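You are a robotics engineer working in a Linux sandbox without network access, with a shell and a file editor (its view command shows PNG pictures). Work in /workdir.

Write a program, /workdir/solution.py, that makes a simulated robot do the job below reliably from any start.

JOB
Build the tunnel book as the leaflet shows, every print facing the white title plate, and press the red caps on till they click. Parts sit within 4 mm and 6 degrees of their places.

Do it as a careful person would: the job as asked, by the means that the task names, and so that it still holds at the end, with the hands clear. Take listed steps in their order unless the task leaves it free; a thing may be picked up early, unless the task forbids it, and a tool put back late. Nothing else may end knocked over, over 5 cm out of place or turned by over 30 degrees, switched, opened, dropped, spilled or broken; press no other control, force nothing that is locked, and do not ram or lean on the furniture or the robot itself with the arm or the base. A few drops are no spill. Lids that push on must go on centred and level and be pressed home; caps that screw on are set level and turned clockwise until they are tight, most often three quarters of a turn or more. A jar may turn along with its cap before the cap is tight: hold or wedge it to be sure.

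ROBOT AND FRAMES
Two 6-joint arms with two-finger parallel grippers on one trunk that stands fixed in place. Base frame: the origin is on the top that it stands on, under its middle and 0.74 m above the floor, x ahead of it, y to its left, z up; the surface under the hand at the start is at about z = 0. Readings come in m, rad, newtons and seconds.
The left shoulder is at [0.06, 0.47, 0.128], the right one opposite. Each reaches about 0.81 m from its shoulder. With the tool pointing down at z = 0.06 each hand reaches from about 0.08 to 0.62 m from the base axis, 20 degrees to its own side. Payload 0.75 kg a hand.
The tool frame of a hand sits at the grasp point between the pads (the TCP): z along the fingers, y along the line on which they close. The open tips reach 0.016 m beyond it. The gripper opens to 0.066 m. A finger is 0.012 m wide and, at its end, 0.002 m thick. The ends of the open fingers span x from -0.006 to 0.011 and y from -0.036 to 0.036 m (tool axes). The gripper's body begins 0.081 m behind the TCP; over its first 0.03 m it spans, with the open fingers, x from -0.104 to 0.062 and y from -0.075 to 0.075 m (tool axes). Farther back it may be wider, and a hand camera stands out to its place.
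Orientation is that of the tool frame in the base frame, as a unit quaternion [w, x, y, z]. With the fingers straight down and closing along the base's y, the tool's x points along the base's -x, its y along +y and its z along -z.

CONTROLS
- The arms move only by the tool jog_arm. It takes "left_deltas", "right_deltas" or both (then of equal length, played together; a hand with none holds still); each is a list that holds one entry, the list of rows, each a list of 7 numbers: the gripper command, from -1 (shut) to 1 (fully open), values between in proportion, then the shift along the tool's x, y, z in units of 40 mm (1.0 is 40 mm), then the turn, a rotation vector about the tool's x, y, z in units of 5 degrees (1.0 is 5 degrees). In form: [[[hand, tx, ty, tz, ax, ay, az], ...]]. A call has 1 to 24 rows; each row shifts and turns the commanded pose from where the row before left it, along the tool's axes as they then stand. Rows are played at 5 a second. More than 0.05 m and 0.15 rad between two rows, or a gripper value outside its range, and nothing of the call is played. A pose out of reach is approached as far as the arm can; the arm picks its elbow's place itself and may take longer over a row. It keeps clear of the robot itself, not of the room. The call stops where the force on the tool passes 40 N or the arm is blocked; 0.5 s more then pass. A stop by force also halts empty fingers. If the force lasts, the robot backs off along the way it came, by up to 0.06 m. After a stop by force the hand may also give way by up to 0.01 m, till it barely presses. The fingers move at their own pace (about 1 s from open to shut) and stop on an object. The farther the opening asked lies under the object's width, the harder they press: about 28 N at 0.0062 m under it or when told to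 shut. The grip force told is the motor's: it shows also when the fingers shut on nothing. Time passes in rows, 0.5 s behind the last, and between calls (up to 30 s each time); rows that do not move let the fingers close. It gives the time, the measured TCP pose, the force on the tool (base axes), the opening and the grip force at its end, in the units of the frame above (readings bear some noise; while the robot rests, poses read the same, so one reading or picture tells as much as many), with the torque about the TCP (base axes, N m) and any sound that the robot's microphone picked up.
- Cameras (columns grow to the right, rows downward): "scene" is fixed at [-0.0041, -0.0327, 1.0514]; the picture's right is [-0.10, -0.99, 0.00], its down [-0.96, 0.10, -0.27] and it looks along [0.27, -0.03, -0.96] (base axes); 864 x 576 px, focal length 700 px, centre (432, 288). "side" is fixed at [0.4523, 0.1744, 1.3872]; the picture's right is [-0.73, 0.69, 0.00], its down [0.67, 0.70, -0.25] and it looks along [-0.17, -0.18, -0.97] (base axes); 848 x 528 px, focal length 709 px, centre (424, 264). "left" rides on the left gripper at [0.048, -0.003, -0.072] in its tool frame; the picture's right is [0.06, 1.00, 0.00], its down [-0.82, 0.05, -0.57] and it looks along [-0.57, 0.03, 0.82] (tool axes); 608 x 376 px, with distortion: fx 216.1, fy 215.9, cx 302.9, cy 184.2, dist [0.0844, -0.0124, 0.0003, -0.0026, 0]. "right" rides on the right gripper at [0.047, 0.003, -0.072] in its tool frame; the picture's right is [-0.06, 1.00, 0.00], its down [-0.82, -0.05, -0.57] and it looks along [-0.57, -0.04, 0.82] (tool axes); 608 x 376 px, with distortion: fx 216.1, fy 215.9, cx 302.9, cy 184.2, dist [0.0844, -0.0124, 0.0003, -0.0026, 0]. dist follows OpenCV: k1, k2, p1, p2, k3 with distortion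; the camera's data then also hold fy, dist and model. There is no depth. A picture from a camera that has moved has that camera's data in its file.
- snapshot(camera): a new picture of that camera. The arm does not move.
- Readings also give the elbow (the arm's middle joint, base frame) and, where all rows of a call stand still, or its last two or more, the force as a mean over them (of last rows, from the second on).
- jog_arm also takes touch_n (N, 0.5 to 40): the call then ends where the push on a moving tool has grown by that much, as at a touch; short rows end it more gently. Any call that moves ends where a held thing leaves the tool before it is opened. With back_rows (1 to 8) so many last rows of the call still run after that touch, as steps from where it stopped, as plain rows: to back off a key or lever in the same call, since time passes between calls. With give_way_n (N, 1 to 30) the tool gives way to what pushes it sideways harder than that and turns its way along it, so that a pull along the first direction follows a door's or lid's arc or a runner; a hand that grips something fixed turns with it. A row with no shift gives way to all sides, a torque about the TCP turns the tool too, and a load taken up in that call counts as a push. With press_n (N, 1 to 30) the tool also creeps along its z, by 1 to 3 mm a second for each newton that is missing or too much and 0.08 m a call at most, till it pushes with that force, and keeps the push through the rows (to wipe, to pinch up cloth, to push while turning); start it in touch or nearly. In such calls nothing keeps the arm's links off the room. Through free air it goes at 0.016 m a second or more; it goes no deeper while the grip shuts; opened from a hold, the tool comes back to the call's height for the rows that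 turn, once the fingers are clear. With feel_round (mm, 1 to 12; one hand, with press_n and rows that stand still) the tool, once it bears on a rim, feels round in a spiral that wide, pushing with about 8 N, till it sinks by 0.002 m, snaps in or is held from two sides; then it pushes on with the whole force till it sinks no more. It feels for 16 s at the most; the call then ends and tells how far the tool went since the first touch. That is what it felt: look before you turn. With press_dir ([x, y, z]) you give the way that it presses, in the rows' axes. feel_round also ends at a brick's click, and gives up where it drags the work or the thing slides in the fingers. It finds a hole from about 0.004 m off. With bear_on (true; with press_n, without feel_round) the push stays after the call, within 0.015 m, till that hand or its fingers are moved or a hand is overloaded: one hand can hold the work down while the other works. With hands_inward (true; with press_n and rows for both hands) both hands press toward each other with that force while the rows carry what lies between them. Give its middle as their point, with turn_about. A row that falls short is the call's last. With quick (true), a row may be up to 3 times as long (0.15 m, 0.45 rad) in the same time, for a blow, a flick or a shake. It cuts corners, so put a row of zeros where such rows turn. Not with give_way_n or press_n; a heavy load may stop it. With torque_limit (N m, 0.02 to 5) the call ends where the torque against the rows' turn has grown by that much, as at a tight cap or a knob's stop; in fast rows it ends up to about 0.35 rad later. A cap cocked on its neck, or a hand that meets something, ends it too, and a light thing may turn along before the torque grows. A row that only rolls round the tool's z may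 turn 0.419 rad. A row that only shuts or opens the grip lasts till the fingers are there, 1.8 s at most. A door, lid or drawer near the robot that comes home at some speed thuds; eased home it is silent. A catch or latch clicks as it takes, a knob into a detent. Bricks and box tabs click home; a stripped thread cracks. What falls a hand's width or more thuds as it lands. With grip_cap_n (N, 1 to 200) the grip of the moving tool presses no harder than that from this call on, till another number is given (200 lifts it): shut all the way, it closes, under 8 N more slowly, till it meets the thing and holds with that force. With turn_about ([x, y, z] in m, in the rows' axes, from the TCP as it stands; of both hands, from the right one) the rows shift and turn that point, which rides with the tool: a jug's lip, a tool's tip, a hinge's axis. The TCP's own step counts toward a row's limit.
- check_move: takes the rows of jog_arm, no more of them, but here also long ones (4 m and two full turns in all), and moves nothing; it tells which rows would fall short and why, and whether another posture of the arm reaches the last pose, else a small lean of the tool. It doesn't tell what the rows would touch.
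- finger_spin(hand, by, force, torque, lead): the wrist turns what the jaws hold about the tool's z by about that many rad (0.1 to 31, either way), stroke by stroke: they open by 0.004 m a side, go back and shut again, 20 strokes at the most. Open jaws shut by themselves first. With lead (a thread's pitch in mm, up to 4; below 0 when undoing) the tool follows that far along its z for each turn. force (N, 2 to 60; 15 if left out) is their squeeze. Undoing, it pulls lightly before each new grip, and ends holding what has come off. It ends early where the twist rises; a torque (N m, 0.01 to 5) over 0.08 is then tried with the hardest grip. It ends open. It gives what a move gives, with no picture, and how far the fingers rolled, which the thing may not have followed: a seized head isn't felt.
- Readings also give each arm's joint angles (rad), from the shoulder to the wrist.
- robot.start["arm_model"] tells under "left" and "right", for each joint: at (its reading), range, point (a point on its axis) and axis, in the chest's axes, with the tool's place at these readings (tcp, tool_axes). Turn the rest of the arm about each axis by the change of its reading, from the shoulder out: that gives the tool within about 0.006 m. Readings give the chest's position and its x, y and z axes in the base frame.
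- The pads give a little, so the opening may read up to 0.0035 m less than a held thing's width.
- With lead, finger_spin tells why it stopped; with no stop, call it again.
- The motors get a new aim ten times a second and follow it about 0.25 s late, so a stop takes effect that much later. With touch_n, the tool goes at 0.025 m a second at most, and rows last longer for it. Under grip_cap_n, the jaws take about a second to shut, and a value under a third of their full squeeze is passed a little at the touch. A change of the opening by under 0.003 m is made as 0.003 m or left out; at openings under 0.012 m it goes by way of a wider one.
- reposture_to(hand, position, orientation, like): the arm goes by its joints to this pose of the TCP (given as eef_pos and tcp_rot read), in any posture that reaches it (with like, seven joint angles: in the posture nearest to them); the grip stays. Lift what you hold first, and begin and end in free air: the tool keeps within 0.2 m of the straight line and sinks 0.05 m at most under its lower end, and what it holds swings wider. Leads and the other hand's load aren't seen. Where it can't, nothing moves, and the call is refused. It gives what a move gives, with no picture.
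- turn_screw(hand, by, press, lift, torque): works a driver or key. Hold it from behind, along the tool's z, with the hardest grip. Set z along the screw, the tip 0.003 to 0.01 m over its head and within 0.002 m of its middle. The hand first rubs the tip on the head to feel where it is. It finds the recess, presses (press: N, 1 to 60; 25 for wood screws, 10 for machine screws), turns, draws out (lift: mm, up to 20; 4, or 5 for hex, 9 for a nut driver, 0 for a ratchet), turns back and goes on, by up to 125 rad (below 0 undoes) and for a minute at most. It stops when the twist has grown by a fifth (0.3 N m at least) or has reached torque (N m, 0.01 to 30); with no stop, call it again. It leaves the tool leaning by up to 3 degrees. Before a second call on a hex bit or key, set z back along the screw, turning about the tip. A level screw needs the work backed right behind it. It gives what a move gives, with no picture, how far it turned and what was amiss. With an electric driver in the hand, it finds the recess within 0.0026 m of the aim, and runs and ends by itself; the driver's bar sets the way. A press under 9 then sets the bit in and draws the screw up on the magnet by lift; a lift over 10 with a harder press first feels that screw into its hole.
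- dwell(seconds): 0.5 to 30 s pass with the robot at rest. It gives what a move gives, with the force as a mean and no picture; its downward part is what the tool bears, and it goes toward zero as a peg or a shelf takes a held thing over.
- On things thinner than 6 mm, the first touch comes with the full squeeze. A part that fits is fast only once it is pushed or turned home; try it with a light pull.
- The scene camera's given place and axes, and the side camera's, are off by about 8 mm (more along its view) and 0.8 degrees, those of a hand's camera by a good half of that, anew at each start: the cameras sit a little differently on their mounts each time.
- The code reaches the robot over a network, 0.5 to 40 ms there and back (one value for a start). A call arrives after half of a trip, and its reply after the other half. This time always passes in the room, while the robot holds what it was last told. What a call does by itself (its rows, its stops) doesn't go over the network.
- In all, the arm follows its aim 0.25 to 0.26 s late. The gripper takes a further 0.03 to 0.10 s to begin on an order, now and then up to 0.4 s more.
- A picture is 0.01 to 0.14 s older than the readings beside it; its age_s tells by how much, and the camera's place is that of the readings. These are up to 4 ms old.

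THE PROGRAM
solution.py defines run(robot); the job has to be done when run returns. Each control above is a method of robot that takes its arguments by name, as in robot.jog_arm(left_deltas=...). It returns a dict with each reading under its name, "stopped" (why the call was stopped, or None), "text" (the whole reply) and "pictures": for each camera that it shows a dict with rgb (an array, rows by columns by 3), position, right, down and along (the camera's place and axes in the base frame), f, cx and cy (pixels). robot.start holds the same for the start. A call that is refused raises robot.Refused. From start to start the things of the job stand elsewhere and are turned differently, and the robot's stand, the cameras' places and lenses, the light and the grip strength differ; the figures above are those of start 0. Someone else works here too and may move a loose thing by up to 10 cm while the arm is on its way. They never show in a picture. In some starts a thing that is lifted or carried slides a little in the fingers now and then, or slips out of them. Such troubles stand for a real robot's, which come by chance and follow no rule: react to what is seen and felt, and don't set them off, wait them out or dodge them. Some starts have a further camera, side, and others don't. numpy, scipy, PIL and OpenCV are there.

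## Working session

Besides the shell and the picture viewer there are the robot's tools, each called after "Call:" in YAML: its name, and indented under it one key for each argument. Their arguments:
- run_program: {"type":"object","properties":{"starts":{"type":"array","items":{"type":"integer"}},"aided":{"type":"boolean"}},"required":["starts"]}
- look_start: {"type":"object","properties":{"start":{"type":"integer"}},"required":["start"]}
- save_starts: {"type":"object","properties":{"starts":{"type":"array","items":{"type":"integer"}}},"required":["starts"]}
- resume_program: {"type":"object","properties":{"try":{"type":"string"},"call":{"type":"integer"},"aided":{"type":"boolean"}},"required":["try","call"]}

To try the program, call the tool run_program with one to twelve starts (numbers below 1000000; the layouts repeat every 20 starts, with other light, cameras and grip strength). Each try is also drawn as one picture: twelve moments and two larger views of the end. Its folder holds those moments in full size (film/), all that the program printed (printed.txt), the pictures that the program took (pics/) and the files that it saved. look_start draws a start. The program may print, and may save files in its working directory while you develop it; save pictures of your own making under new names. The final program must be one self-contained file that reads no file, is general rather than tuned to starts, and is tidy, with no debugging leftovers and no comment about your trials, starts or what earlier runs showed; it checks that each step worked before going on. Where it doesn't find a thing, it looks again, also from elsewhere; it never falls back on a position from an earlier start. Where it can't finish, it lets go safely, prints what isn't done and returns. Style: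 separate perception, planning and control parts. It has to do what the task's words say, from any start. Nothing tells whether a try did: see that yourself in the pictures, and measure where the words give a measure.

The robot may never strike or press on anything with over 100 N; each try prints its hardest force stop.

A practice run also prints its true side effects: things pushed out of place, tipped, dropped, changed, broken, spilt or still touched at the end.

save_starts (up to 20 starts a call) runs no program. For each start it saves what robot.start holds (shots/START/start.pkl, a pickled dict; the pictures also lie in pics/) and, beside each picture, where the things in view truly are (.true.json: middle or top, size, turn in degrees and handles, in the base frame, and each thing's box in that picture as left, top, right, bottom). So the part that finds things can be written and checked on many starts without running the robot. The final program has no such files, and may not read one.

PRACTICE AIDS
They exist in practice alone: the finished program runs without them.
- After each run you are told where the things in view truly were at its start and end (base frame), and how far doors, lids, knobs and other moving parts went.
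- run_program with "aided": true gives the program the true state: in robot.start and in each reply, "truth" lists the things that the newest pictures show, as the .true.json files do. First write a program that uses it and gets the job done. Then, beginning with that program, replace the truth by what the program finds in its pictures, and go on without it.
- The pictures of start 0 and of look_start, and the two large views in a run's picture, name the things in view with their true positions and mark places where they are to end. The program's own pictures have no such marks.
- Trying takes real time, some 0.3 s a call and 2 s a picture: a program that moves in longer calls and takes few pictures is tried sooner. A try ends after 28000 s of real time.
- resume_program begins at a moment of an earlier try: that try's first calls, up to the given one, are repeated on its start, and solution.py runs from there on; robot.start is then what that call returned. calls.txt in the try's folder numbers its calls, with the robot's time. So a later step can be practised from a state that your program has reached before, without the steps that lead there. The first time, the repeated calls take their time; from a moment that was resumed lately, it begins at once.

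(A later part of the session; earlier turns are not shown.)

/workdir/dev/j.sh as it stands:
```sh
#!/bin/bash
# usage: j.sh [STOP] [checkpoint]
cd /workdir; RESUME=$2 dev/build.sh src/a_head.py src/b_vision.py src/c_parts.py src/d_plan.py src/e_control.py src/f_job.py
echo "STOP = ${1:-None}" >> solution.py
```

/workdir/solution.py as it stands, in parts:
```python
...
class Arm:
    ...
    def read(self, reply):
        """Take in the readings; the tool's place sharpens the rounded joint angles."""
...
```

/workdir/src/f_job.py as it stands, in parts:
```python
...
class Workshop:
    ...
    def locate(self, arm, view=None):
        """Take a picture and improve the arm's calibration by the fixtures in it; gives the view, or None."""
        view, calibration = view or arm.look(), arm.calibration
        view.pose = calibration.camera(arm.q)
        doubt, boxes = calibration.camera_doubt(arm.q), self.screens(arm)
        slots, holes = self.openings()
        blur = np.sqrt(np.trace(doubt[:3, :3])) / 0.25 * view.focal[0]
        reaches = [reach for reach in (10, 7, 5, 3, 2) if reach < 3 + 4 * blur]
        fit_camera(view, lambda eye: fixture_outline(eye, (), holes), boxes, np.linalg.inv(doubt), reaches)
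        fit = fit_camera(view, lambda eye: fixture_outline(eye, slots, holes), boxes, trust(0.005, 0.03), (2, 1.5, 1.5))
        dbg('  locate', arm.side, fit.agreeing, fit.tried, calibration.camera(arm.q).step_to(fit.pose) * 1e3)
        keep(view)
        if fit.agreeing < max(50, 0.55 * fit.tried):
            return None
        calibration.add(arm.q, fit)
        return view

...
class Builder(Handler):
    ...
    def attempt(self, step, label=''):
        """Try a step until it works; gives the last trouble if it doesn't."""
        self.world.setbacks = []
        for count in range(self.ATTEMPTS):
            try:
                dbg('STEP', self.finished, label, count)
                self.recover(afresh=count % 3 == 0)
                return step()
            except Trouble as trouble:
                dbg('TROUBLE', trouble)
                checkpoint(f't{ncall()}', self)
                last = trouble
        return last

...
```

Call:
run_program:
  starts: [4,7,9,10,11,12,13,14,15,16,17,18]
  aided: true

```text
start 4: the program ran to its end; ended at 50 s after 28 calls; force stops 0; side effects: none; picture: runs/036_start4/film.png
truly, at the start (base frame, m): black scene card middle [0.275, 0.25, 0.071], turned -90.0 degrees; green scene card middle [0.395, 0.25, 0.071], turned -90.0 degrees; teal scene card middle [0.195, 0.25, 0.071], turned -90.0 degrees; blue scene card middle [0.315, 0.25, 0.071], turned -90.0 degrees; purple scene card middle [0.235, 0.25, 0.071], turned -90.0 degrees; orange scene card middle [0.355, 0.25, 0.071], turned -90.0 degrees; pillar middle [0.205, -0.13, 0.08], turned 90.0 degrees; pillar middle [0.265, -0.13, 0.08], turned 90.0 degrees; pillar middle [0.325, -0.13, 0.08], turned 90.0 degrees; pillar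 middle [0.385, -0.13, 0.08], turned 90.0 degrees; top rail middle [0.285, -0.252, 0.023], turned -90.0 degrees; top rail middle [0.376, -0.359, 0.023], turned 41.0 degrees; red end cap middle [0.168, -0.22, 0.027], turned -122.0 degrees; red end cap middle [0.109, -0.206, 0.009], turned 86.0 degrees; red end cap middle [0.405, 0.063, 0.027], turned 143.0 degrees; red end cap middle [0.453, 0.021, 0.027], turned -5.0 degrees
truly, at the end (base frame, m): black scene card middle [0.275, 0.25, 0.071], turned -90.0 degrees; green scene card middle [0.395, 0.25, 0.071], turned -90.0 degrees; teal scene card middle [0.195, 0.25, 0.071], turned -90.0 degrees; blue scene card middle [0.315, 0.25, 0.071], turned -90.0 degrees; purple scene card middle [0.235, 0.25, 0.071], turned -90.0 degrees; orange scene card middle [0.355, 0.25, 0.071], turned -90.0 degrees; pillar middle [0.205, -0.13, 0.08], turned 90.0 degrees; pillar middle [0.265, -0.13, 0.08], turned 90.0 degrees; pillar middle [0.325, -0.13, 0.08], turned 90.0 degrees; pillar middle [0.385, -0.13, 0.08], turned 90.0 degrees; top rail middle [0.285, -0.252, 0.023], turned -90.0 degrees; top rail middle [0.376, -0.359, 0.023], turned 41.0 degrees; red end cap middle [0.168, -0.22, 0.027], turned -122.0 degrees; red end cap middle [0.109, -0.206, 0.009], turned 86.0 degrees; red end cap middle [0.405, 0.063, 0.027], turned 143.0 degrees; red end cap middle [0.453, 0.021, 0.027], turned -5.0 degrees
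Stopped: True. Not done: parking, calibrating the right arm, finding rails and caps, laying out rails and caps, the orange card, the purple card, the blue card, the teal card, the green card, the black card, pillar 1, pillar 2, pillar 3, pillar 4, rail 1, rail 2, cap 1, cap 2, cap 3, cap 4, pressing the caps, clearing the hands

start 7: the program ran to its end; ended at 54 s after 28 calls; force stops 0; side effects: none; picture: runs/036_start7/film.png
truly, at the start (base frame, m): black scene card middle [0.325, 0.25, 0.071], turned -90.0 degrees; green scene card middle [0.445, 0.25, 0.071], turned -90.0 degrees; teal scene card middle [0.245, 0.25, 0.071], turned -90.0 degrees; blue scene card middle [0.365, 0.25, 0.071], turned -90.0 degrees; purple scene card middle [0.285, 0.25, 0.071], turned -90.0 degrees; orange scene card middle [0.405, 0.25, 0.071], turned -90.0 degrees; pillar middle [0.255, -0.13, 0.08], turned 90.0 degrees; pillar middle [0.315, -0.13, 0.08], turned 90.0 degrees; pillar middle [0.375, -0.13, 0.08], turned 90.0 degrees; pillar middle [0.435, -0.13, 0.08], turned 90.0 degrees; top rail middle [0.335, -0.252, 0.023], turned -90.0 degrees; top rail middle [0.335, -0.318, 0.023], turned -90.0 degrees; red end cap middle [0.159, -0.22, 0.009], turned 33.0 degrees; red end cap middle [0.156, -0.198, 0.009], turned 20.0 degrees; red end cap middle [0.481, -0.144, 0.027], turned -52.0 degrees; red end cap middle [0.488, -0.069, 0.027], turned -24.0 degrees
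truly, at the end (base frame, m): black scene card middle [0.325, 0.25, 0.071], turned -90.0 degrees; green scene card middle [0.445, 0.25, 0.071], turned -90.0 degrees; teal scene card middle [0.245, 0.25, 0.071], turned -90.0 degrees; blue scene card middle [0.365, 0.25, 0.071], turned -90.0 degrees; purple scene card middle [0.285, 0.25, 0.071], turned -90.0 degrees; orange scene card middle [0.405, 0.25, 0.071], turned -90.0 degrees; pillar middle [0.255, -0.13, 0.08], turned 90.0 degrees; pillar middle [0.315, -0.13, 0.08], turned 90.0 degrees; pillar middle [0.375, -0.13, 0.08], turned 90.0 degrees; pillar middle [0.435, -0.13, 0.08], turned 90.0 degrees; top rail middle [0.335, -0.252, 0.023], turned -90.0 degrees; top rail middle [0.335, -0.318, 0.023], turned -90.0 degrees; red end cap middle [0.159, -0.22, 0.009], turned 33.0 degrees; red end cap middle [0.156, -0.198, 0.009], turned 20.0 degrees; red end cap middle [0.481, -0.144, 0.027], turned -52.0 degrees; red end cap middle [0.488, -0.069, 0.027], turned -24.0 degrees
Stopped: True. Not done: parking, calibrating the right arm, finding rails and caps, laying out rails and caps, the orange card, the purple card, the blue card, the teal card, the green card, the black card, pillar 1, pillar 2, pillar 3, pillar 4, rail 1, rail 2, cap 1, cap 2, cap 3, cap 4, pressing the caps, clearing the hands

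start 9: the program ran to its end; ended at 53 s after 28 calls; force stops 0; side effects: none; picture: runs/036_start9/film.png
truly, at the start (base frame, m): black scene card middle [0.325, 0.25, 0.071], turned -90.0 degrees; green scene card middle [0.445, 0.25, 0.071], turned -90.0 degrees; teal scene card middle [0.245, 0.25, 0.071], turned -90.0 degrees; blue scene card middle [0.365, 0.25, 0.071], turned -90.0 degrees; purple scene card middle [0.285, 0.25, 0.071], turned -90.0 degrees; orange scene card middle [0.405, 0.25, 0.071], turned -90.0 degrees; pillar middle [0.255, -0.13, 0.08], turned 90.0 degrees; pillar middle [0.315, -0.13, 0.08], turned 90.0 degrees; pillar middle [0.375, -0.13, 0.08], turned 90.0 degrees; pillar middle [0.435, -0.13, 0.08], turned 90.0 degrees; top rail middle [0.466, -0.247, 0.023], turned 84.0 degrees; top rail middle [0.427, -0.341, 0.023], turned -104.0 degrees; red end cap middle [0.161, -0.171, 0.009], turned 84.0 degrees; red end cap middle [0.255, -0.236, 0.027], turned -34.0 degrees; red end cap middle [0.497, -0.171, 0.027], turned -69.0 degrees; red end cap middle [0.502, -0.086, 0.027], turned -26.0 degrees
truly, at the end (base frame, m): black scene card middle [0.325, 0.25, 0.071], turned -90.0 degrees; green scene card middle [0.445, 0.25, 0.071], turned -90.0 degrees; teal scene card middle [0.245, 0.25, 0.071], turned -90.0 degrees; blue scene card middle [0.365, 0.25, 0.071], turned -90.0 degrees; purple scene card middle [0.285, 0.25, 0.071], turned -90.0 degrees; orange scene card middle [0.405, 0.25, 0.071], turned -90.0 degrees; pillar middle [0.255, -0.13, 0.08], turned 90.0 degrees; pillar middle [0.315, -0.13, 0.08], turned 90.0 degrees; pillar middle [0.375, -0.13, 0.08], turned 90.0 degrees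; pillar middle [0.435, -0.13, 0.08], turned 90.0 degrees; top rail middle [0.466, -0.247, 0.023], turned 84.0 degrees; top rail middle [0.427, -0.341, 0.023], turned -104.0 degrees; red end cap middle [0.161, -0.171, 0.009], turned 84.0 degrees; red end cap middle [0.255, -0.236, 0.027], turned -34.0 degrees; red end cap middle [0.497, -0.171, 0.027], turned -69.0 degrees; red end cap middle [0.502, -0.086, 0.027], turned -26.0 degrees
Stopped: True. Not done: parking, calibrating the right arm, finding rails and caps, laying out rails and caps, the orange card, the purple card, the blue card, the teal card, the green card, the black card, pillar 1, pillar 2, pillar 3, pillar 4, rail 1, rail 2, cap 1, cap 2, cap 3, cap 4, pressing the caps, clearing the hands

start 10: the program ran to its end; ended at 54 s after 28 calls; force stops 0; side effects: none; picture: runs/036_start10/film.png
truly, at the start (base frame, m): black scene card middle [0.275, 0.2, 0.071], turned -90.0 degrees; green scene card middle [0.395, 0.2, 0.071], turned -90.0 degrees; teal scene card middle [0.195, 0.2, 0.071], turned -90.0 degrees; blue scene card middle [0.315, 0.2, 0.071], turned -90.0 degrees; purple scene card middle [0.235, 0.2, 0.071], turned -90.0 degrees; orange scene card middle [0.355, 0.2, 0.071], turned -90.0 degrees; pillar middle [0.205, -0.18, 0.08], turned 90.0 degrees; pillar middle [0.265, -0.18, 0.08], turned 90.0 degrees; pillar middle [0.325, -0.18, 0.08], turned 90.0 degrees; pillar middle [0.385, -0.18, 0.08], turned 90.0 degrees; top rail middle [0.356, -0.301, 0.023], turned 105.0 degrees; top rail middle [0.285, -0.368, 0.023], turned -90.0 degrees; red end cap middle [0.177, -0.289, 0.027], turned 149.0 degrees; red end cap middle [0.117, -0.235,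 0.009], turned -83.0 degrees; red end cap middle [0.431, -0.064, 0.027], turned -45.0 degrees; red end cap middle [0.442, -0.014, 0.027], turned -79.0 degrees
truly, at the end (base frame, m): black scene card middle [0.275, 0.2, 0.071], turned -90.0 degrees; green scene card middle [0.395, 0.2, 0.071], turned -90.0 degrees; teal scene card middle [0.195, 0.2, 0.071], turned -90.0 degrees; blue scene card middle [0.315, 0.2, 0.071], turned -90.0 degrees; purple scene card middle [0.235, 0.2, 0.071], turned -90.0 degrees; orange scene card middle [0.355, 0.2, 0.071], turned -90.0 degrees; pillar middle [0.205, -0.18, 0.08], turned 90.0 degrees; pillar middle [0.265, -0.18, 0.08], turned 90.0 degrees; pillar middle [0.325, -0.18, 0.08], turned 90.0 degrees; pillar middle [0.385, -0.18, 0.08], turned 90.0 degrees; top rail middle [0.356, -0.301, 0.023], turned 105.0 degrees; top rail middle [0.285, -0.368, 0.023], turned -90.0 degrees; red end cap middle [0.177, -0.289, 0.027], turned 149.0 degrees; red end cap middle [0.117, -0.235, 0.009], turned -83.0 degrees; red end cap middle [0.431, -0.064, 0.027], turned -45.0 degrees; red end cap middle [0.442, -0.014, 0.027], turned -79.0 degrees
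Stopped: True. Not done: parking, calibrating the right arm, finding rails and caps, laying out rails and caps, the orange card, the purple card, the blue card, the teal card, the green card, the black card, pillar 1, pillar 2, pillar 3, pillar 4, rail 1, rail 2, cap 1, cap 2, cap 3, cap 4, pressing the caps, clearing the hands

start 11: the program ran to its end; ended at 54 s after 28 calls; force stops 0; side effects: none; picture: runs/036_start11/film.png
truly, at the start (base frame, m): black scene card middle [0.325, 0.25, 0.071], turned -90.0 degrees; green scene card middle [0.445, 0.25, 0.071], turned -90.0 degrees; teal scene card middle [0.245, 0.25, 0.071], turned -90.0 degrees; blue scene card middle [0.365, 0.25, 0.071], turned -90.0 degrees; purple scene card middle [0.285, 0.25, 0.071], turned -90.0 degrees; orange scene card middle [0.405, 0.25, 0.071], turned -90.0 degrees; pillar middle [0.255, -0.13, 0.08], turned 90.0 degrees; pillar middle [0.315, -0.13, 0.08], turned 90.0 degrees; pillar middle [0.375, -0.13, 0.08], turned 90.0 degrees; pillar middle [0.435, -0.13, 0.08], turned 90.0 degrees; top rail middle [0.335, -0.252, 0.023], turned -90.0 degrees; top rail middle [0.403, -0.349, 0.023], turned -104.0 degrees; red end cap middle [0.185, -0.156, 0.009], turned 81.0 degrees; red end cap middle [0.177, -0.198, 0.009], turned 20.0 degrees; red end cap middle [0.375, -0.192, 0.027], turned 90.0 degrees; red end cap middle [0.494, -0.121, 0.027], turned 167.0 degrees
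truly, at the end (base frame, m): black scene card middle [0.325, 0.25, 0.071], turned -90.0 degrees; green scene card middle [0.445, 0.25, 0.071], turned -90.0 degrees; teal scene card middle [0.245, 0.25, 0.071], turned -90.0 degrees; blue scene card middle [0.365, 0.25, 0.071], turned -90.0 degrees; purple scene card middle [0.285, 0.25, 0.071], turned -90.0 degrees; orange scene card middle [0.405, 0.25, 0.071], turned -90.0 degrees; pillar middle [0.255, -0.13, 0.08], turned 90.0 degrees; pillar middle [0.315, -0.13, 0.08], turned 90.0 degrees; pillar middle [0.375, -0.13, 0.08], turned 90.0 degrees; pillar middle [0.435, -0.13, 0.08], turned 90.0 degrees; top rail middle [0.335, -0.252, 0.023], turned -90.0 degrees; top rail middle [0.403, -0.349, 0.023], turned -104.0 degrees; red end cap middle [0.185, -0.156, 0.009], turned 81.0 degrees; red end cap middle [0.177, -0.198, 0.009], turned 20.0 degrees; red end cap middle [0.375, -0.192, 0.027], turned 90.0 degrees; red end cap middle [0.494, -0.121, 0.027], turned 167.0 degrees
Stopped: True. Not done: parking, calibrating the right arm, finding rails and caps, laying out rails and caps, the orange card, the purple card, the blue card, the teal card, the green card, the black card, pillar 1, pillar 2, pillar 3, pillar 4, rail 1, rail 2, cap 1, cap 2, cap 3, cap 4, pressing the caps, clearing the hands

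start 12: the program ran to its end; ended at 48 s after 27 calls; force stops 0; side effects: none; picture: runs/036_start12/film.png
truly, at the start (base frame, m): black scene card middle [0.325, 0.25, 0.071], turned -90.0 degrees; green scene card middle [0.445, 0.25, 0.071], turned -90.0 degrees; teal scene card middle [0.245, 0.25, 0.071], turned -90.0 degrees; blue scene card middle [0.365, 0.25, 0.071], turned -90.0 degrees; purple scene card middle [0.285, 0.25, 0.071], turned -90.0 degrees; orange scene card middle [0.405, 0.25, 0.071], turned -90.0 degrees; pillar middle [0.255, -0.13, 0.08], turned 90.0 degrees; pillar middle [0.315, -0.13, 0.08], turned 90.0 degrees; pillar middle [0.375, -0.13, 0.08], turned 90.0 degrees; pillar middle [0.435, -0.13, 0.08], turned 90.0 degrees; top rail middle [0.335, -0.252, 0.023], turned -90.0 degrees; top rail middle [0.403, -0.364, 0.021], turned 102.0 degrees; red end cap middle [0.357, -0.212, 0.027], turned -100.0 degrees; red end cap middle [0.156, -0.204, 0.009], turned 63.0 degrees; red end cap middle [0.47, -0.123, 0.027], turned 15.0 degrees; red end cap middle [0.505, -0.192, 0.027], turned -175.0 degrees
truly, at the end (base frame, m): black scene card middle [0.325, 0.25, 0.071], turned -90.0 degrees; green scene card middle [0.445, 0.25, 0.071], turned -90.0 degrees; teal scene card middle [0.245, 0.25, 0.071], turned -90.0 degrees; blue scene card middle [0.365, 0.25, 0.071], turned -90.0 degrees; purple scene card middle [0.285, 0.25, 0.071], turned -90.0 degrees; orange scene card middle [0.405, 0.25, 0.071], turned -90.0 degrees; pillar middle [0.255, -0.13, 0.08], turned 90.0 degrees; pillar middle [0.315, -0.13, 0.08], turned 90.0 degrees; pillar middle [0.375, -0.13, 0.08], turned 90.0 degrees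; pillar middle [0.435, -0.13, 0.08], turned 90.0 degrees; top rail middle [0.335, -0.252, 0.023], turned -90.0 degrees; top rail middle [0.403, -0.364, 0.021], turned 102.0 degrees; red end cap middle [0.357, -0.212, 0.027], turned -100.0 degrees; red end cap middle [0.156, -0.204, 0.009], turned 63.0 degrees; red end cap middle [0.47, -0.123, 0.027], turned 15.0 degrees; red end cap middle [0.505, -0.192, 0.027], turned -175.0 degrees
Stopped: True. Not done: parking, calibrating the right arm, finding rails and caps, laying out rails and caps, the orange card, the purple card, the blue card, the teal card, the green card, the black card, pillar 1, pillar 2, pillar 3, pillar 4, rail 1, rail 2, cap 1, cap 2, cap 3, cap 4, pressing the caps, clearing the hands

start 13: the program ran to its end; ended at 54 s after 29 calls; force stops 0; side effects: none; picture: runs/036_start13/film.png
truly, at the start (base frame, m): black scene card middle [0.325, 0.25, 0.071], turned -90.0 degrees; green scene card middle [0.445, 0.25, 0.071], turned -90.0 degrees; teal scene card middle [0.245, 0.25, 0.071], turned -90.0 degrees; blue scene card middle [0.365, 0.25, 0.071], turned -90.0 degrees; purple scene card middle [0.285, 0.25, 0.071], turned -90.0 degrees; orange scene card middle [0.405, 0.25, 0.071], turned -90.0 degrees; pillar middle [0.255, -0.13, 0.08], turned 90.0 degrees; pillar middle [0.315, -0.13, 0.08], turned 90.0 degrees; pillar middle [0.375, -0.13, 0.08], turned 90.0 degrees; pillar middle [0.435, -0.13, 0.08], turned 90.0 degrees; top rail middle [0.335, -0.252, 0.023], turned -90.0 degrees; top rail middle [0.373, -0.358, 0.023], turned 121.0 degrees; red end cap middle [0.175, -0.208, 0.009], turned 94.0 degrees; red end cap middle [0.171, -0.154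, 0.009], turned 43.0 degrees; red end cap middle [0.492, -0.086, 0.027], turned 52.0 degrees; red end cap middle [0.435, -0.192, 0.027], turned 90.0 degrees
truly, at the end (base frame, m): black scene card middle [0.325, 0.25, 0.071], turned -90.0 degrees; green scene card middle [0.445, 0.25, 0.071], turned -90.0 degrees; teal scene card middle [0.245, 0.25, 0.071], turned -90.0 degrees; blue scene card middle [0.365, 0.25, 0.071], turned -90.0 degrees; purple scene card middle [0.285, 0.25, 0.071], turned -90.0 degrees; orange scene card middle [0.405, 0.25, 0.071], turned -90.0 degrees; pillar middle [0.255, -0.13, 0.08], turned 90.0 degrees; pillar middle [0.315, -0.13, 0.08], turned 90.0 degrees; pillar middle [0.375, -0.13, 0.08], turned 90.0 degrees; pillar middle [0.435, -0.13, 0.08], turned 90.0 degrees; top rail middle [0.335, -0.252, 0.023], turned -90.0 degrees; top rail middle [0.373, -0.358, 0.023], turned 121.0 degrees; red end cap middle [0.175, -0.208, 0.009], turned 94.0 degrees; red end cap middle [0.171, -0.154, 0.009], turned 43.0 degrees; red end cap middle [0.492, -0.086, 0.027], turned 52.0 degrees; red end cap middle [0.435, -0.192, 0.027], turned 90.0 degrees
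Stopped: True. Not done: parking, calibrating the right arm, finding rails and caps, laying out rails and caps, the orange card, the purple card, the blue card, the teal card, the green card, the black card, pillar 1, pillar 2, pillar 3, pillar 4, rail 1, rail 2, cap 1, cap 2, cap 3, cap 4, pressing the caps, clearing the hands

start 14: the program ran to its end; ended at 53 s after 28 calls; force stops 0; side effects: none; picture: runs/036_start14/film.png
truly, at the start (base frame, m): black scene card middle [0.275, 0.25, 0.071], turned -90.0 degrees; green scene card middle [0.395, 0.25, 0.071], turned -90.0 degrees; teal scene card middle [0.195, 0.25, 0.071], turned -90.0 degrees; blue scene card middle [0.315, 0.25, 0.071], turned -90.0 degrees; purple scene card middle [0.235, 0.25, 0.071], turned -90.0 degrees; orange scene card middle [0.355, 0.25, 0.071], turned -90.0 degrees; pillar middle [0.205, -0.13, 0.08], turned 90.0 degrees; pillar middle [0.265, -0.13, 0.08], turned 90.0 degrees; pillar middle [0.325, -0.13, 0.08], turned 90.0 degrees; pillar middle [0.385, -0.13, 0.08], turned 90.0 degrees; top rail middle [0.387, -0.226, 0.023], turned -93.0 degrees; top rail middle [0.288, -0.37, 0.02], turned -43.0 degrees; red end cap middle [0.223, -0.222, 0.027], turned -98.0 degrees; red end cap middle [0.103, -0.151, 0.009], turned 180.0 degrees; red end cap middle [0.468, -0.108, 0.027], turned 111.0 degrees; red end cap middle [0.415, -0.087, 0.027], turned 159.0 degrees
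truly, at the end (base frame, m): black scene card middle [0.275, 0.25, 0.071], turned -90.0 degrees; green scene card middle [0.395, 0.25, 0.071], turned -90.0 degrees; teal scene card middle [0.195, 0.25, 0.071], turned -90.0 degrees; blue scene card middle [0.315, 0.25, 0.071], turned -90.0 degrees; purple scene card middle [0.235, 0.25, 0.071], turned -90.0 degrees; orange scene card middle [0.355, 0.25, 0.071], turned -90.0 degrees; pillar middle [0.205, -0.13, 0.08], turned 90.0 degrees; pillar middle [0.265, -0.13, 0.08], turned 90.0 degrees; pillar middle [0.325, -0.13, 0.08], turned 90.0 degrees; pillar middle [0.385, -0.13, 0.08], turned 90.0 degrees; top rail middle [0.387, -0.226, 0.023], turned -93.0 degrees; top rail middle [0.288, -0.37, 0.02], turned -43.0 degrees; red end cap middle [0.223, -0.222, 0.027], turned -98.0 degrees; red end cap middle [0.103, -0.151, 0.009], turned 180.0 degrees; red end cap middle [0.468, -0.108, 0.027], turned 111.0 degrees; red end cap middle [0.415, -0.087, 0.027], turned 159.0 degrees
Stopped: True. Not done: parking, calibrating the right arm, finding rails and caps, laying out rails and caps, the orange card, the purple card, the blue card, the teal card, the green card, the black card, pillar 1, pillar 2, pillar 3, pillar 4, rail 1, rail 2, cap 1, cap 2, cap 3, cap 4, pressing the caps, clearing the hands

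start 15: the program ran to its end; ended at 43 s after 23 calls; force stops 0; side effects: none; picture: runs/036_start15/film.png
truly, at the start (base frame, m): black scene card middle [0.325, 0.15, 0.071], turned -90.0 degrees; green scene card middle [0.445, 0.15, 0.071], turned -90.0 degrees; teal scene card middle [0.245, 0.15, 0.071], turned -90.0 degrees; blue scene card middle [0.365, 0.15, 0.071], turned -90.0 degrees; purple scene card middle [0.285, 0.15, 0.071], turned -90.0 degrees; orange scene card middle [0.405, 0.15, 0.071], turned -90.0 degrees; pillar middle [0.255, -0.23, 0.08], turned 90.0 degrees; pillar middle [0.315, -0.23, 0.08], turned 90.0 degrees; pillar middle [0.375, -0.23, 0.08], turned 90.0 degrees; pillar middle [0.435, -0.23, 0.08], turned 90.0 degrees; top rail middle [0.335, -0.352, 0.023], turned -90.0 degrees; top rail middle [0.335, -0.418, 0.023], turned -90.0 degrees; red end cap middle [0.245, -0.304, 0.027], turned 100.0 degrees; red end cap middle [0.174, -0.26, 0.009], turned -34.0 degrees; red end cap middle [0.509, -0.219, 0.027], turned 149.0 degrees; red end cap middle [0.477, -0.297, 0.027], turned 169.0 degrees
truly, at the end (base frame, m): black scene card middle [0.325, 0.15, 0.071], turned -90.0 degrees; green scene card middle [0.445, 0.15, 0.071], turned -90.0 degrees; teal scene card middle [0.245, 0.15, 0.071], turned -90.0 degrees; blue scene card middle [0.365, 0.15, 0.071], turned -90.0 degrees; purple scene card middle [0.285, 0.15, 0.071], turned -90.0 degrees; orange scene card middle [0.405, 0.15, 0.071], turned -90.0 degrees; pillar middle [0.255, -0.23, 0.08], turned 90.0 degrees; pillar middle [0.315, -0.23, 0.08], turned 90.0 degrees; pillar middle [0.375, -0.23, 0.08], turned 90.0 degrees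; pillar middle [0.435, -0.23, 0.08], turned 90.0 degrees; top rail middle [0.335, -0.352, 0.023], turned -90.0 degrees; top rail middle [0.335, -0.418, 0.023], turned -90.0 degrees; red end cap middle [0.245, -0.304, 0.027], turned 100.0 degrees; red end cap middle [0.174, -0.26, 0.009], turned -34.0 degrees; red end cap middle [0.509, -0.219, 0.027], turned 149.0 degrees; red end cap middle [0.477, -0.297, 0.027], turned 169.0 degrees
Stopped: True. Not done: parking, calibrating the right arm, finding rails and caps, laying out rails and caps, the orange card, the purple card, the blue card, the teal card, the green card, the black card, pillar 1, pillar 2, pillar 3, pillar 4, rail 1, rail 2, cap 1, cap 2, cap 3, cap 4, pressing the caps, clearing the hands

start 16: the program ran to its end; ended at 50 s after 28 calls; force stops 0; side effects: none; picture: runs/036_start16/film.png
truly, at the start (base frame, m): black scene card middle [0.275, 0.25, 0.071], turned -90.0 degrees; green scene card middle [0.395, 0.25, 0.071], turned -90.0 degrees; teal scene card middle [0.195, 0.25, 0.071], turned -90.0 degrees; blue scene card middle [0.315, 0.25, 0.071], turned -90.0 degrees; purple scene card middle [0.235, 0.25, 0.071], turned -90.0 degrees; orange scene card middle [0.355, 0.25, 0.071], turned -90.0 degrees; pillar middle [0.205, -0.13, 0.08], turned 90.0 degrees; pillar middle [0.265, -0.13, 0.08], turned 90.0 degrees; pillar middle [0.325, -0.13, 0.08], turned 90.0 degrees; pillar middle [0.385, -0.13, 0.08], turned 90.0 degrees; top rail middle [0.285, -0.252, 0.023], turned -90.0 degrees; top rail middle [0.285, -0.318, 0.023], turned -90.0 degrees; red end cap middle [0.185, -0.21, 0.027], turned 14.0 degrees; red end cap middle [0.145, -0.217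, 0.009], turned -143.0 degrees; red end cap middle [0.325, -0.192, 0.027], turned 90.0 degrees; red end cap middle [0.413, 0.012, 0.027], turned -82.0 degrees
truly, at the end (base frame, m): black scene card middle [0.275, 0.25, 0.071], turned -90.0 degrees; green scene card middle [0.395, 0.25, 0.071], turned -90.0 degrees; teal scene card middle [0.195, 0.25, 0.071], turned -90.0 degrees; blue scene card middle [0.315, 0.25, 0.071], turned -90.0 degrees; purple scene card middle [0.235, 0.25, 0.071], turned -90.0 degrees; orange scene card middle [0.355, 0.25, 0.071], turned -90.0 degrees; pillar middle [0.205, -0.13, 0.08], turned 90.0 degrees; pillar middle [0.265, -0.13, 0.08], turned 90.0 degrees; pillar middle [0.325, -0.13, 0.08], turned 90.0 degrees; pillar middle [0.385, -0.13, 0.08], turned 90.0 degrees; top rail middle [0.285, -0.252, 0.023], turned -90.0 degrees; top rail middle [0.285, -0.318, 0.023], turned -90.0 degrees; red end cap middle [0.185, -0.21, 0.027], turned 14.0 degrees; red end cap middle [0.145, -0.217, 0.009], turned -143.0 degrees; red end cap middle [0.325, -0.192, 0.027], turned 90.0 degrees; red end cap middle [0.413, 0.012, 0.027], turned -82.0 degrees
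Stopped: True. Not done: parking, calibrating the right arm, finding rails and caps, laying out rails and caps, the orange card, the purple card, the blue card, the teal card, the green card, the black card, pillar 1, pillar 2, pillar 3, pillar 4, rail 1, rail 2, cap 1, cap 2, cap 3, cap 4, pressing the caps, clearing the hands

start 17: the program ran to its end; ended at 55 s after 29 calls; force stops 0; side effects: none; picture: runs/036_start17/film.png
truly, at the start (base frame, m): black scene card middle [0.325, 0.25, 0.071], turned -90.0 degrees; green scene card middle [0.445, 0.25, 0.071], turned -90.0 degrees; teal scene card middle [0.245, 0.25, 0.071], turned -90.0 degrees; blue scene card middle [0.365, 0.25, 0.071], turned -90.0 degrees; purple scene card middle [0.285, 0.25, 0.071], turned -90.0 degrees; orange scene card middle [0.405, 0.25, 0.071], turned -90.0 degrees; pillar middle [0.255, -0.13, 0.08], turned 90.0 degrees; pillar middle [0.315, -0.13, 0.08], turned 90.0 degrees; pillar middle [0.375, -0.13, 0.08], turned 90.0 degrees; pillar middle [0.435, -0.13, 0.08], turned 90.0 degrees; top rail middle [0.468, -0.301, 0.023], turned 173.0 degrees; top rail middle [0.33, -0.368, 0.021], turned -40.0 degrees; red end cap middle [0.151, -0.224, 0.009], turned 76.0 degrees; red end cap middle [0.187, -0.182, 0.009], turned 26.0 degrees; red end cap middle [0.509, -0.187, 0.027], turned -28.0 degrees; red end cap middle [0.504, -0.151, 0.027], turned -80.0 degrees
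truly, at the end (base frame, m): black scene card middle [0.325, 0.25, 0.071], turned -90.0 degrees; green scene card middle [0.445, 0.25, 0.071], turned -90.0 degrees; teal scene card middle [0.245, 0.25, 0.071], turned -90.0 degrees; blue scene card middle [0.365, 0.25, 0.071], turned -90.0 degrees; purple scene card middle [0.285, 0.25, 0.071], turned -90.0 degrees; orange scene card middle [0.405, 0.25, 0.071], turned -90.0 degrees; pillar middle [0.255, -0.13, 0.08], turned 90.0 degrees; pillar middle [0.315, -0.13, 0.08], turned 90.0 degrees; pillar middle [0.375, -0.13, 0.08], turned 90.0 degrees; pillar middle [0.435, -0.13, 0.08], turned 90.0 degrees; top rail middle [0.468, -0.301, 0.023], turned 173.0 degrees; top rail middle [0.33, -0.368, 0.021], turned -40.0 degrees; red end cap middle [0.151, -0.224, 0.009], turned 76.0 degrees; red end cap middle [0.187, -0.182, 0.009], turned 26.0 degrees; red end cap middle [0.509, -0.187, 0.027], turned -28.0 degrees; red end cap middle [0.504, -0.151, 0.027], turned -80.0 degrees
Stopped: True. Not done: parking, calibrating the right arm, finding rails and caps, laying out rails and caps, the orange card, the purple card, the blue card, the teal card, the green card, the black card, pillar 1, pillar 2, pillar 3, pillar 4, rail 1, rail 2, cap 1, cap 2, cap 3, cap 4, pressing the caps, clearing the hands

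start 18: the program ran to its end; ended at 52 s after 28 calls; force stops 0; side effects: none; picture: runs/036_start18/film.png
truly, at the start (base frame, m): black scene card middle [0.325, 0.25, 0.071], turned -90.0 degrees; green scene card middle [0.445, 0.25, 0.071], turned -90.0 degrees; teal scene card middle [0.245, 0.25, 0.071], turned -90.0 degrees; blue scene card middle [0.365, 0.25, 0.071], turned -90.0 degrees; purple scene card middle [0.285, 0.25, 0.071], turned -90.0 degrees; orange scene card middle [0.405, 0.25, 0.071], turned -90.0 degrees; pillar middle [0.255, -0.13, 0.08], turned 90.0 degrees; pillar middle [0.315, -0.13, 0.08], turned 90.0 degrees; pillar middle [0.375, -0.13, 0.08], turned 90.0 degrees; pillar middle [0.435, -0.13, 0.08], turned 90.0 degrees; top rail middle [0.335, -0.252, 0.023], turned -90.0 degrees; top rail middle [0.4, -0.347, 0.023], turned -54.0 degrees; red end cap middle [0.19, -0.155, 0.009], turned -148.0 degrees; red end cap middle [0.15, -0.206, 0.009], turned -92.0 degrees; red end cap middle [0.485, -0.164, 0.027], turned 75.0 degrees; red end cap middle [0.496, -0.094, 0.027], turned -87.0 degrees
truly, at the end (base frame, m): black scene card middle [0.325, 0.25, 0.071], turned -90.0 degrees; green scene card middle [0.445, 0.25, 0.071], turned -90.0 degrees; teal scene card middle [0.245, 0.25, 0.071], turned -90.0 degrees; blue scene card middle [0.365, 0.25, 0.071], turned -90.0 degrees; purple scene card middle [0.285, 0.25, 0.071], turned -90.0 degrees; orange scene card middle [0.405, 0.25, 0.071], turned -90.0 degrees; pillar middle [0.255, -0.13, 0.08], turned 90.0 degrees; pillar middle [0.315, -0.13, 0.08], turned 90.0 degrees; pillar middle [0.375, -0.13, 0.08], turned 90.0 degrees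; pillar middle [0.435, -0.13, 0.08], turned 90.0 degrees; top rail middle [0.335, -0.252, 0.023], turned -90.0 degrees; top rail middle [0.4, -0.347, 0.023], turned -54.0 degrees; red end cap middle [0.19, -0.155, 0.009], turned -148.0 degrees; red end cap middle [0.15, -0.206, 0.009], turned -92.0 degrees; red end cap middle [0.485, -0.164, 0.027], turned 75.0 degrees; red end cap middle [0.496, -0.094, 0.027], turned -87.0 degrees
Stopped: True. Not done: parking, calibrating the right arm, finding rails and caps, laying out rails and caps, the orange card, the purple card, the blue card, the teal card, the green card, the black card, pillar 1, pillar 2, pillar 3, pillar 4, rail 1, rail 2, cap 1, cap 2, cap 3, cap 4, pressing the caps, clearing the hands
```

```bash
cd /workdir && python3 - <<'E'
f='src/f_job.py'; s=open(f).read()
s=s.replace("                return step()\n","                step()\n                return None\n"); open(f,'w').write(s)
E
dev/j.sh None; rm -rf runs/036_*; python3 -m pyflakes solution.py 2>/dev/null | head
```

```text
(no output)
```

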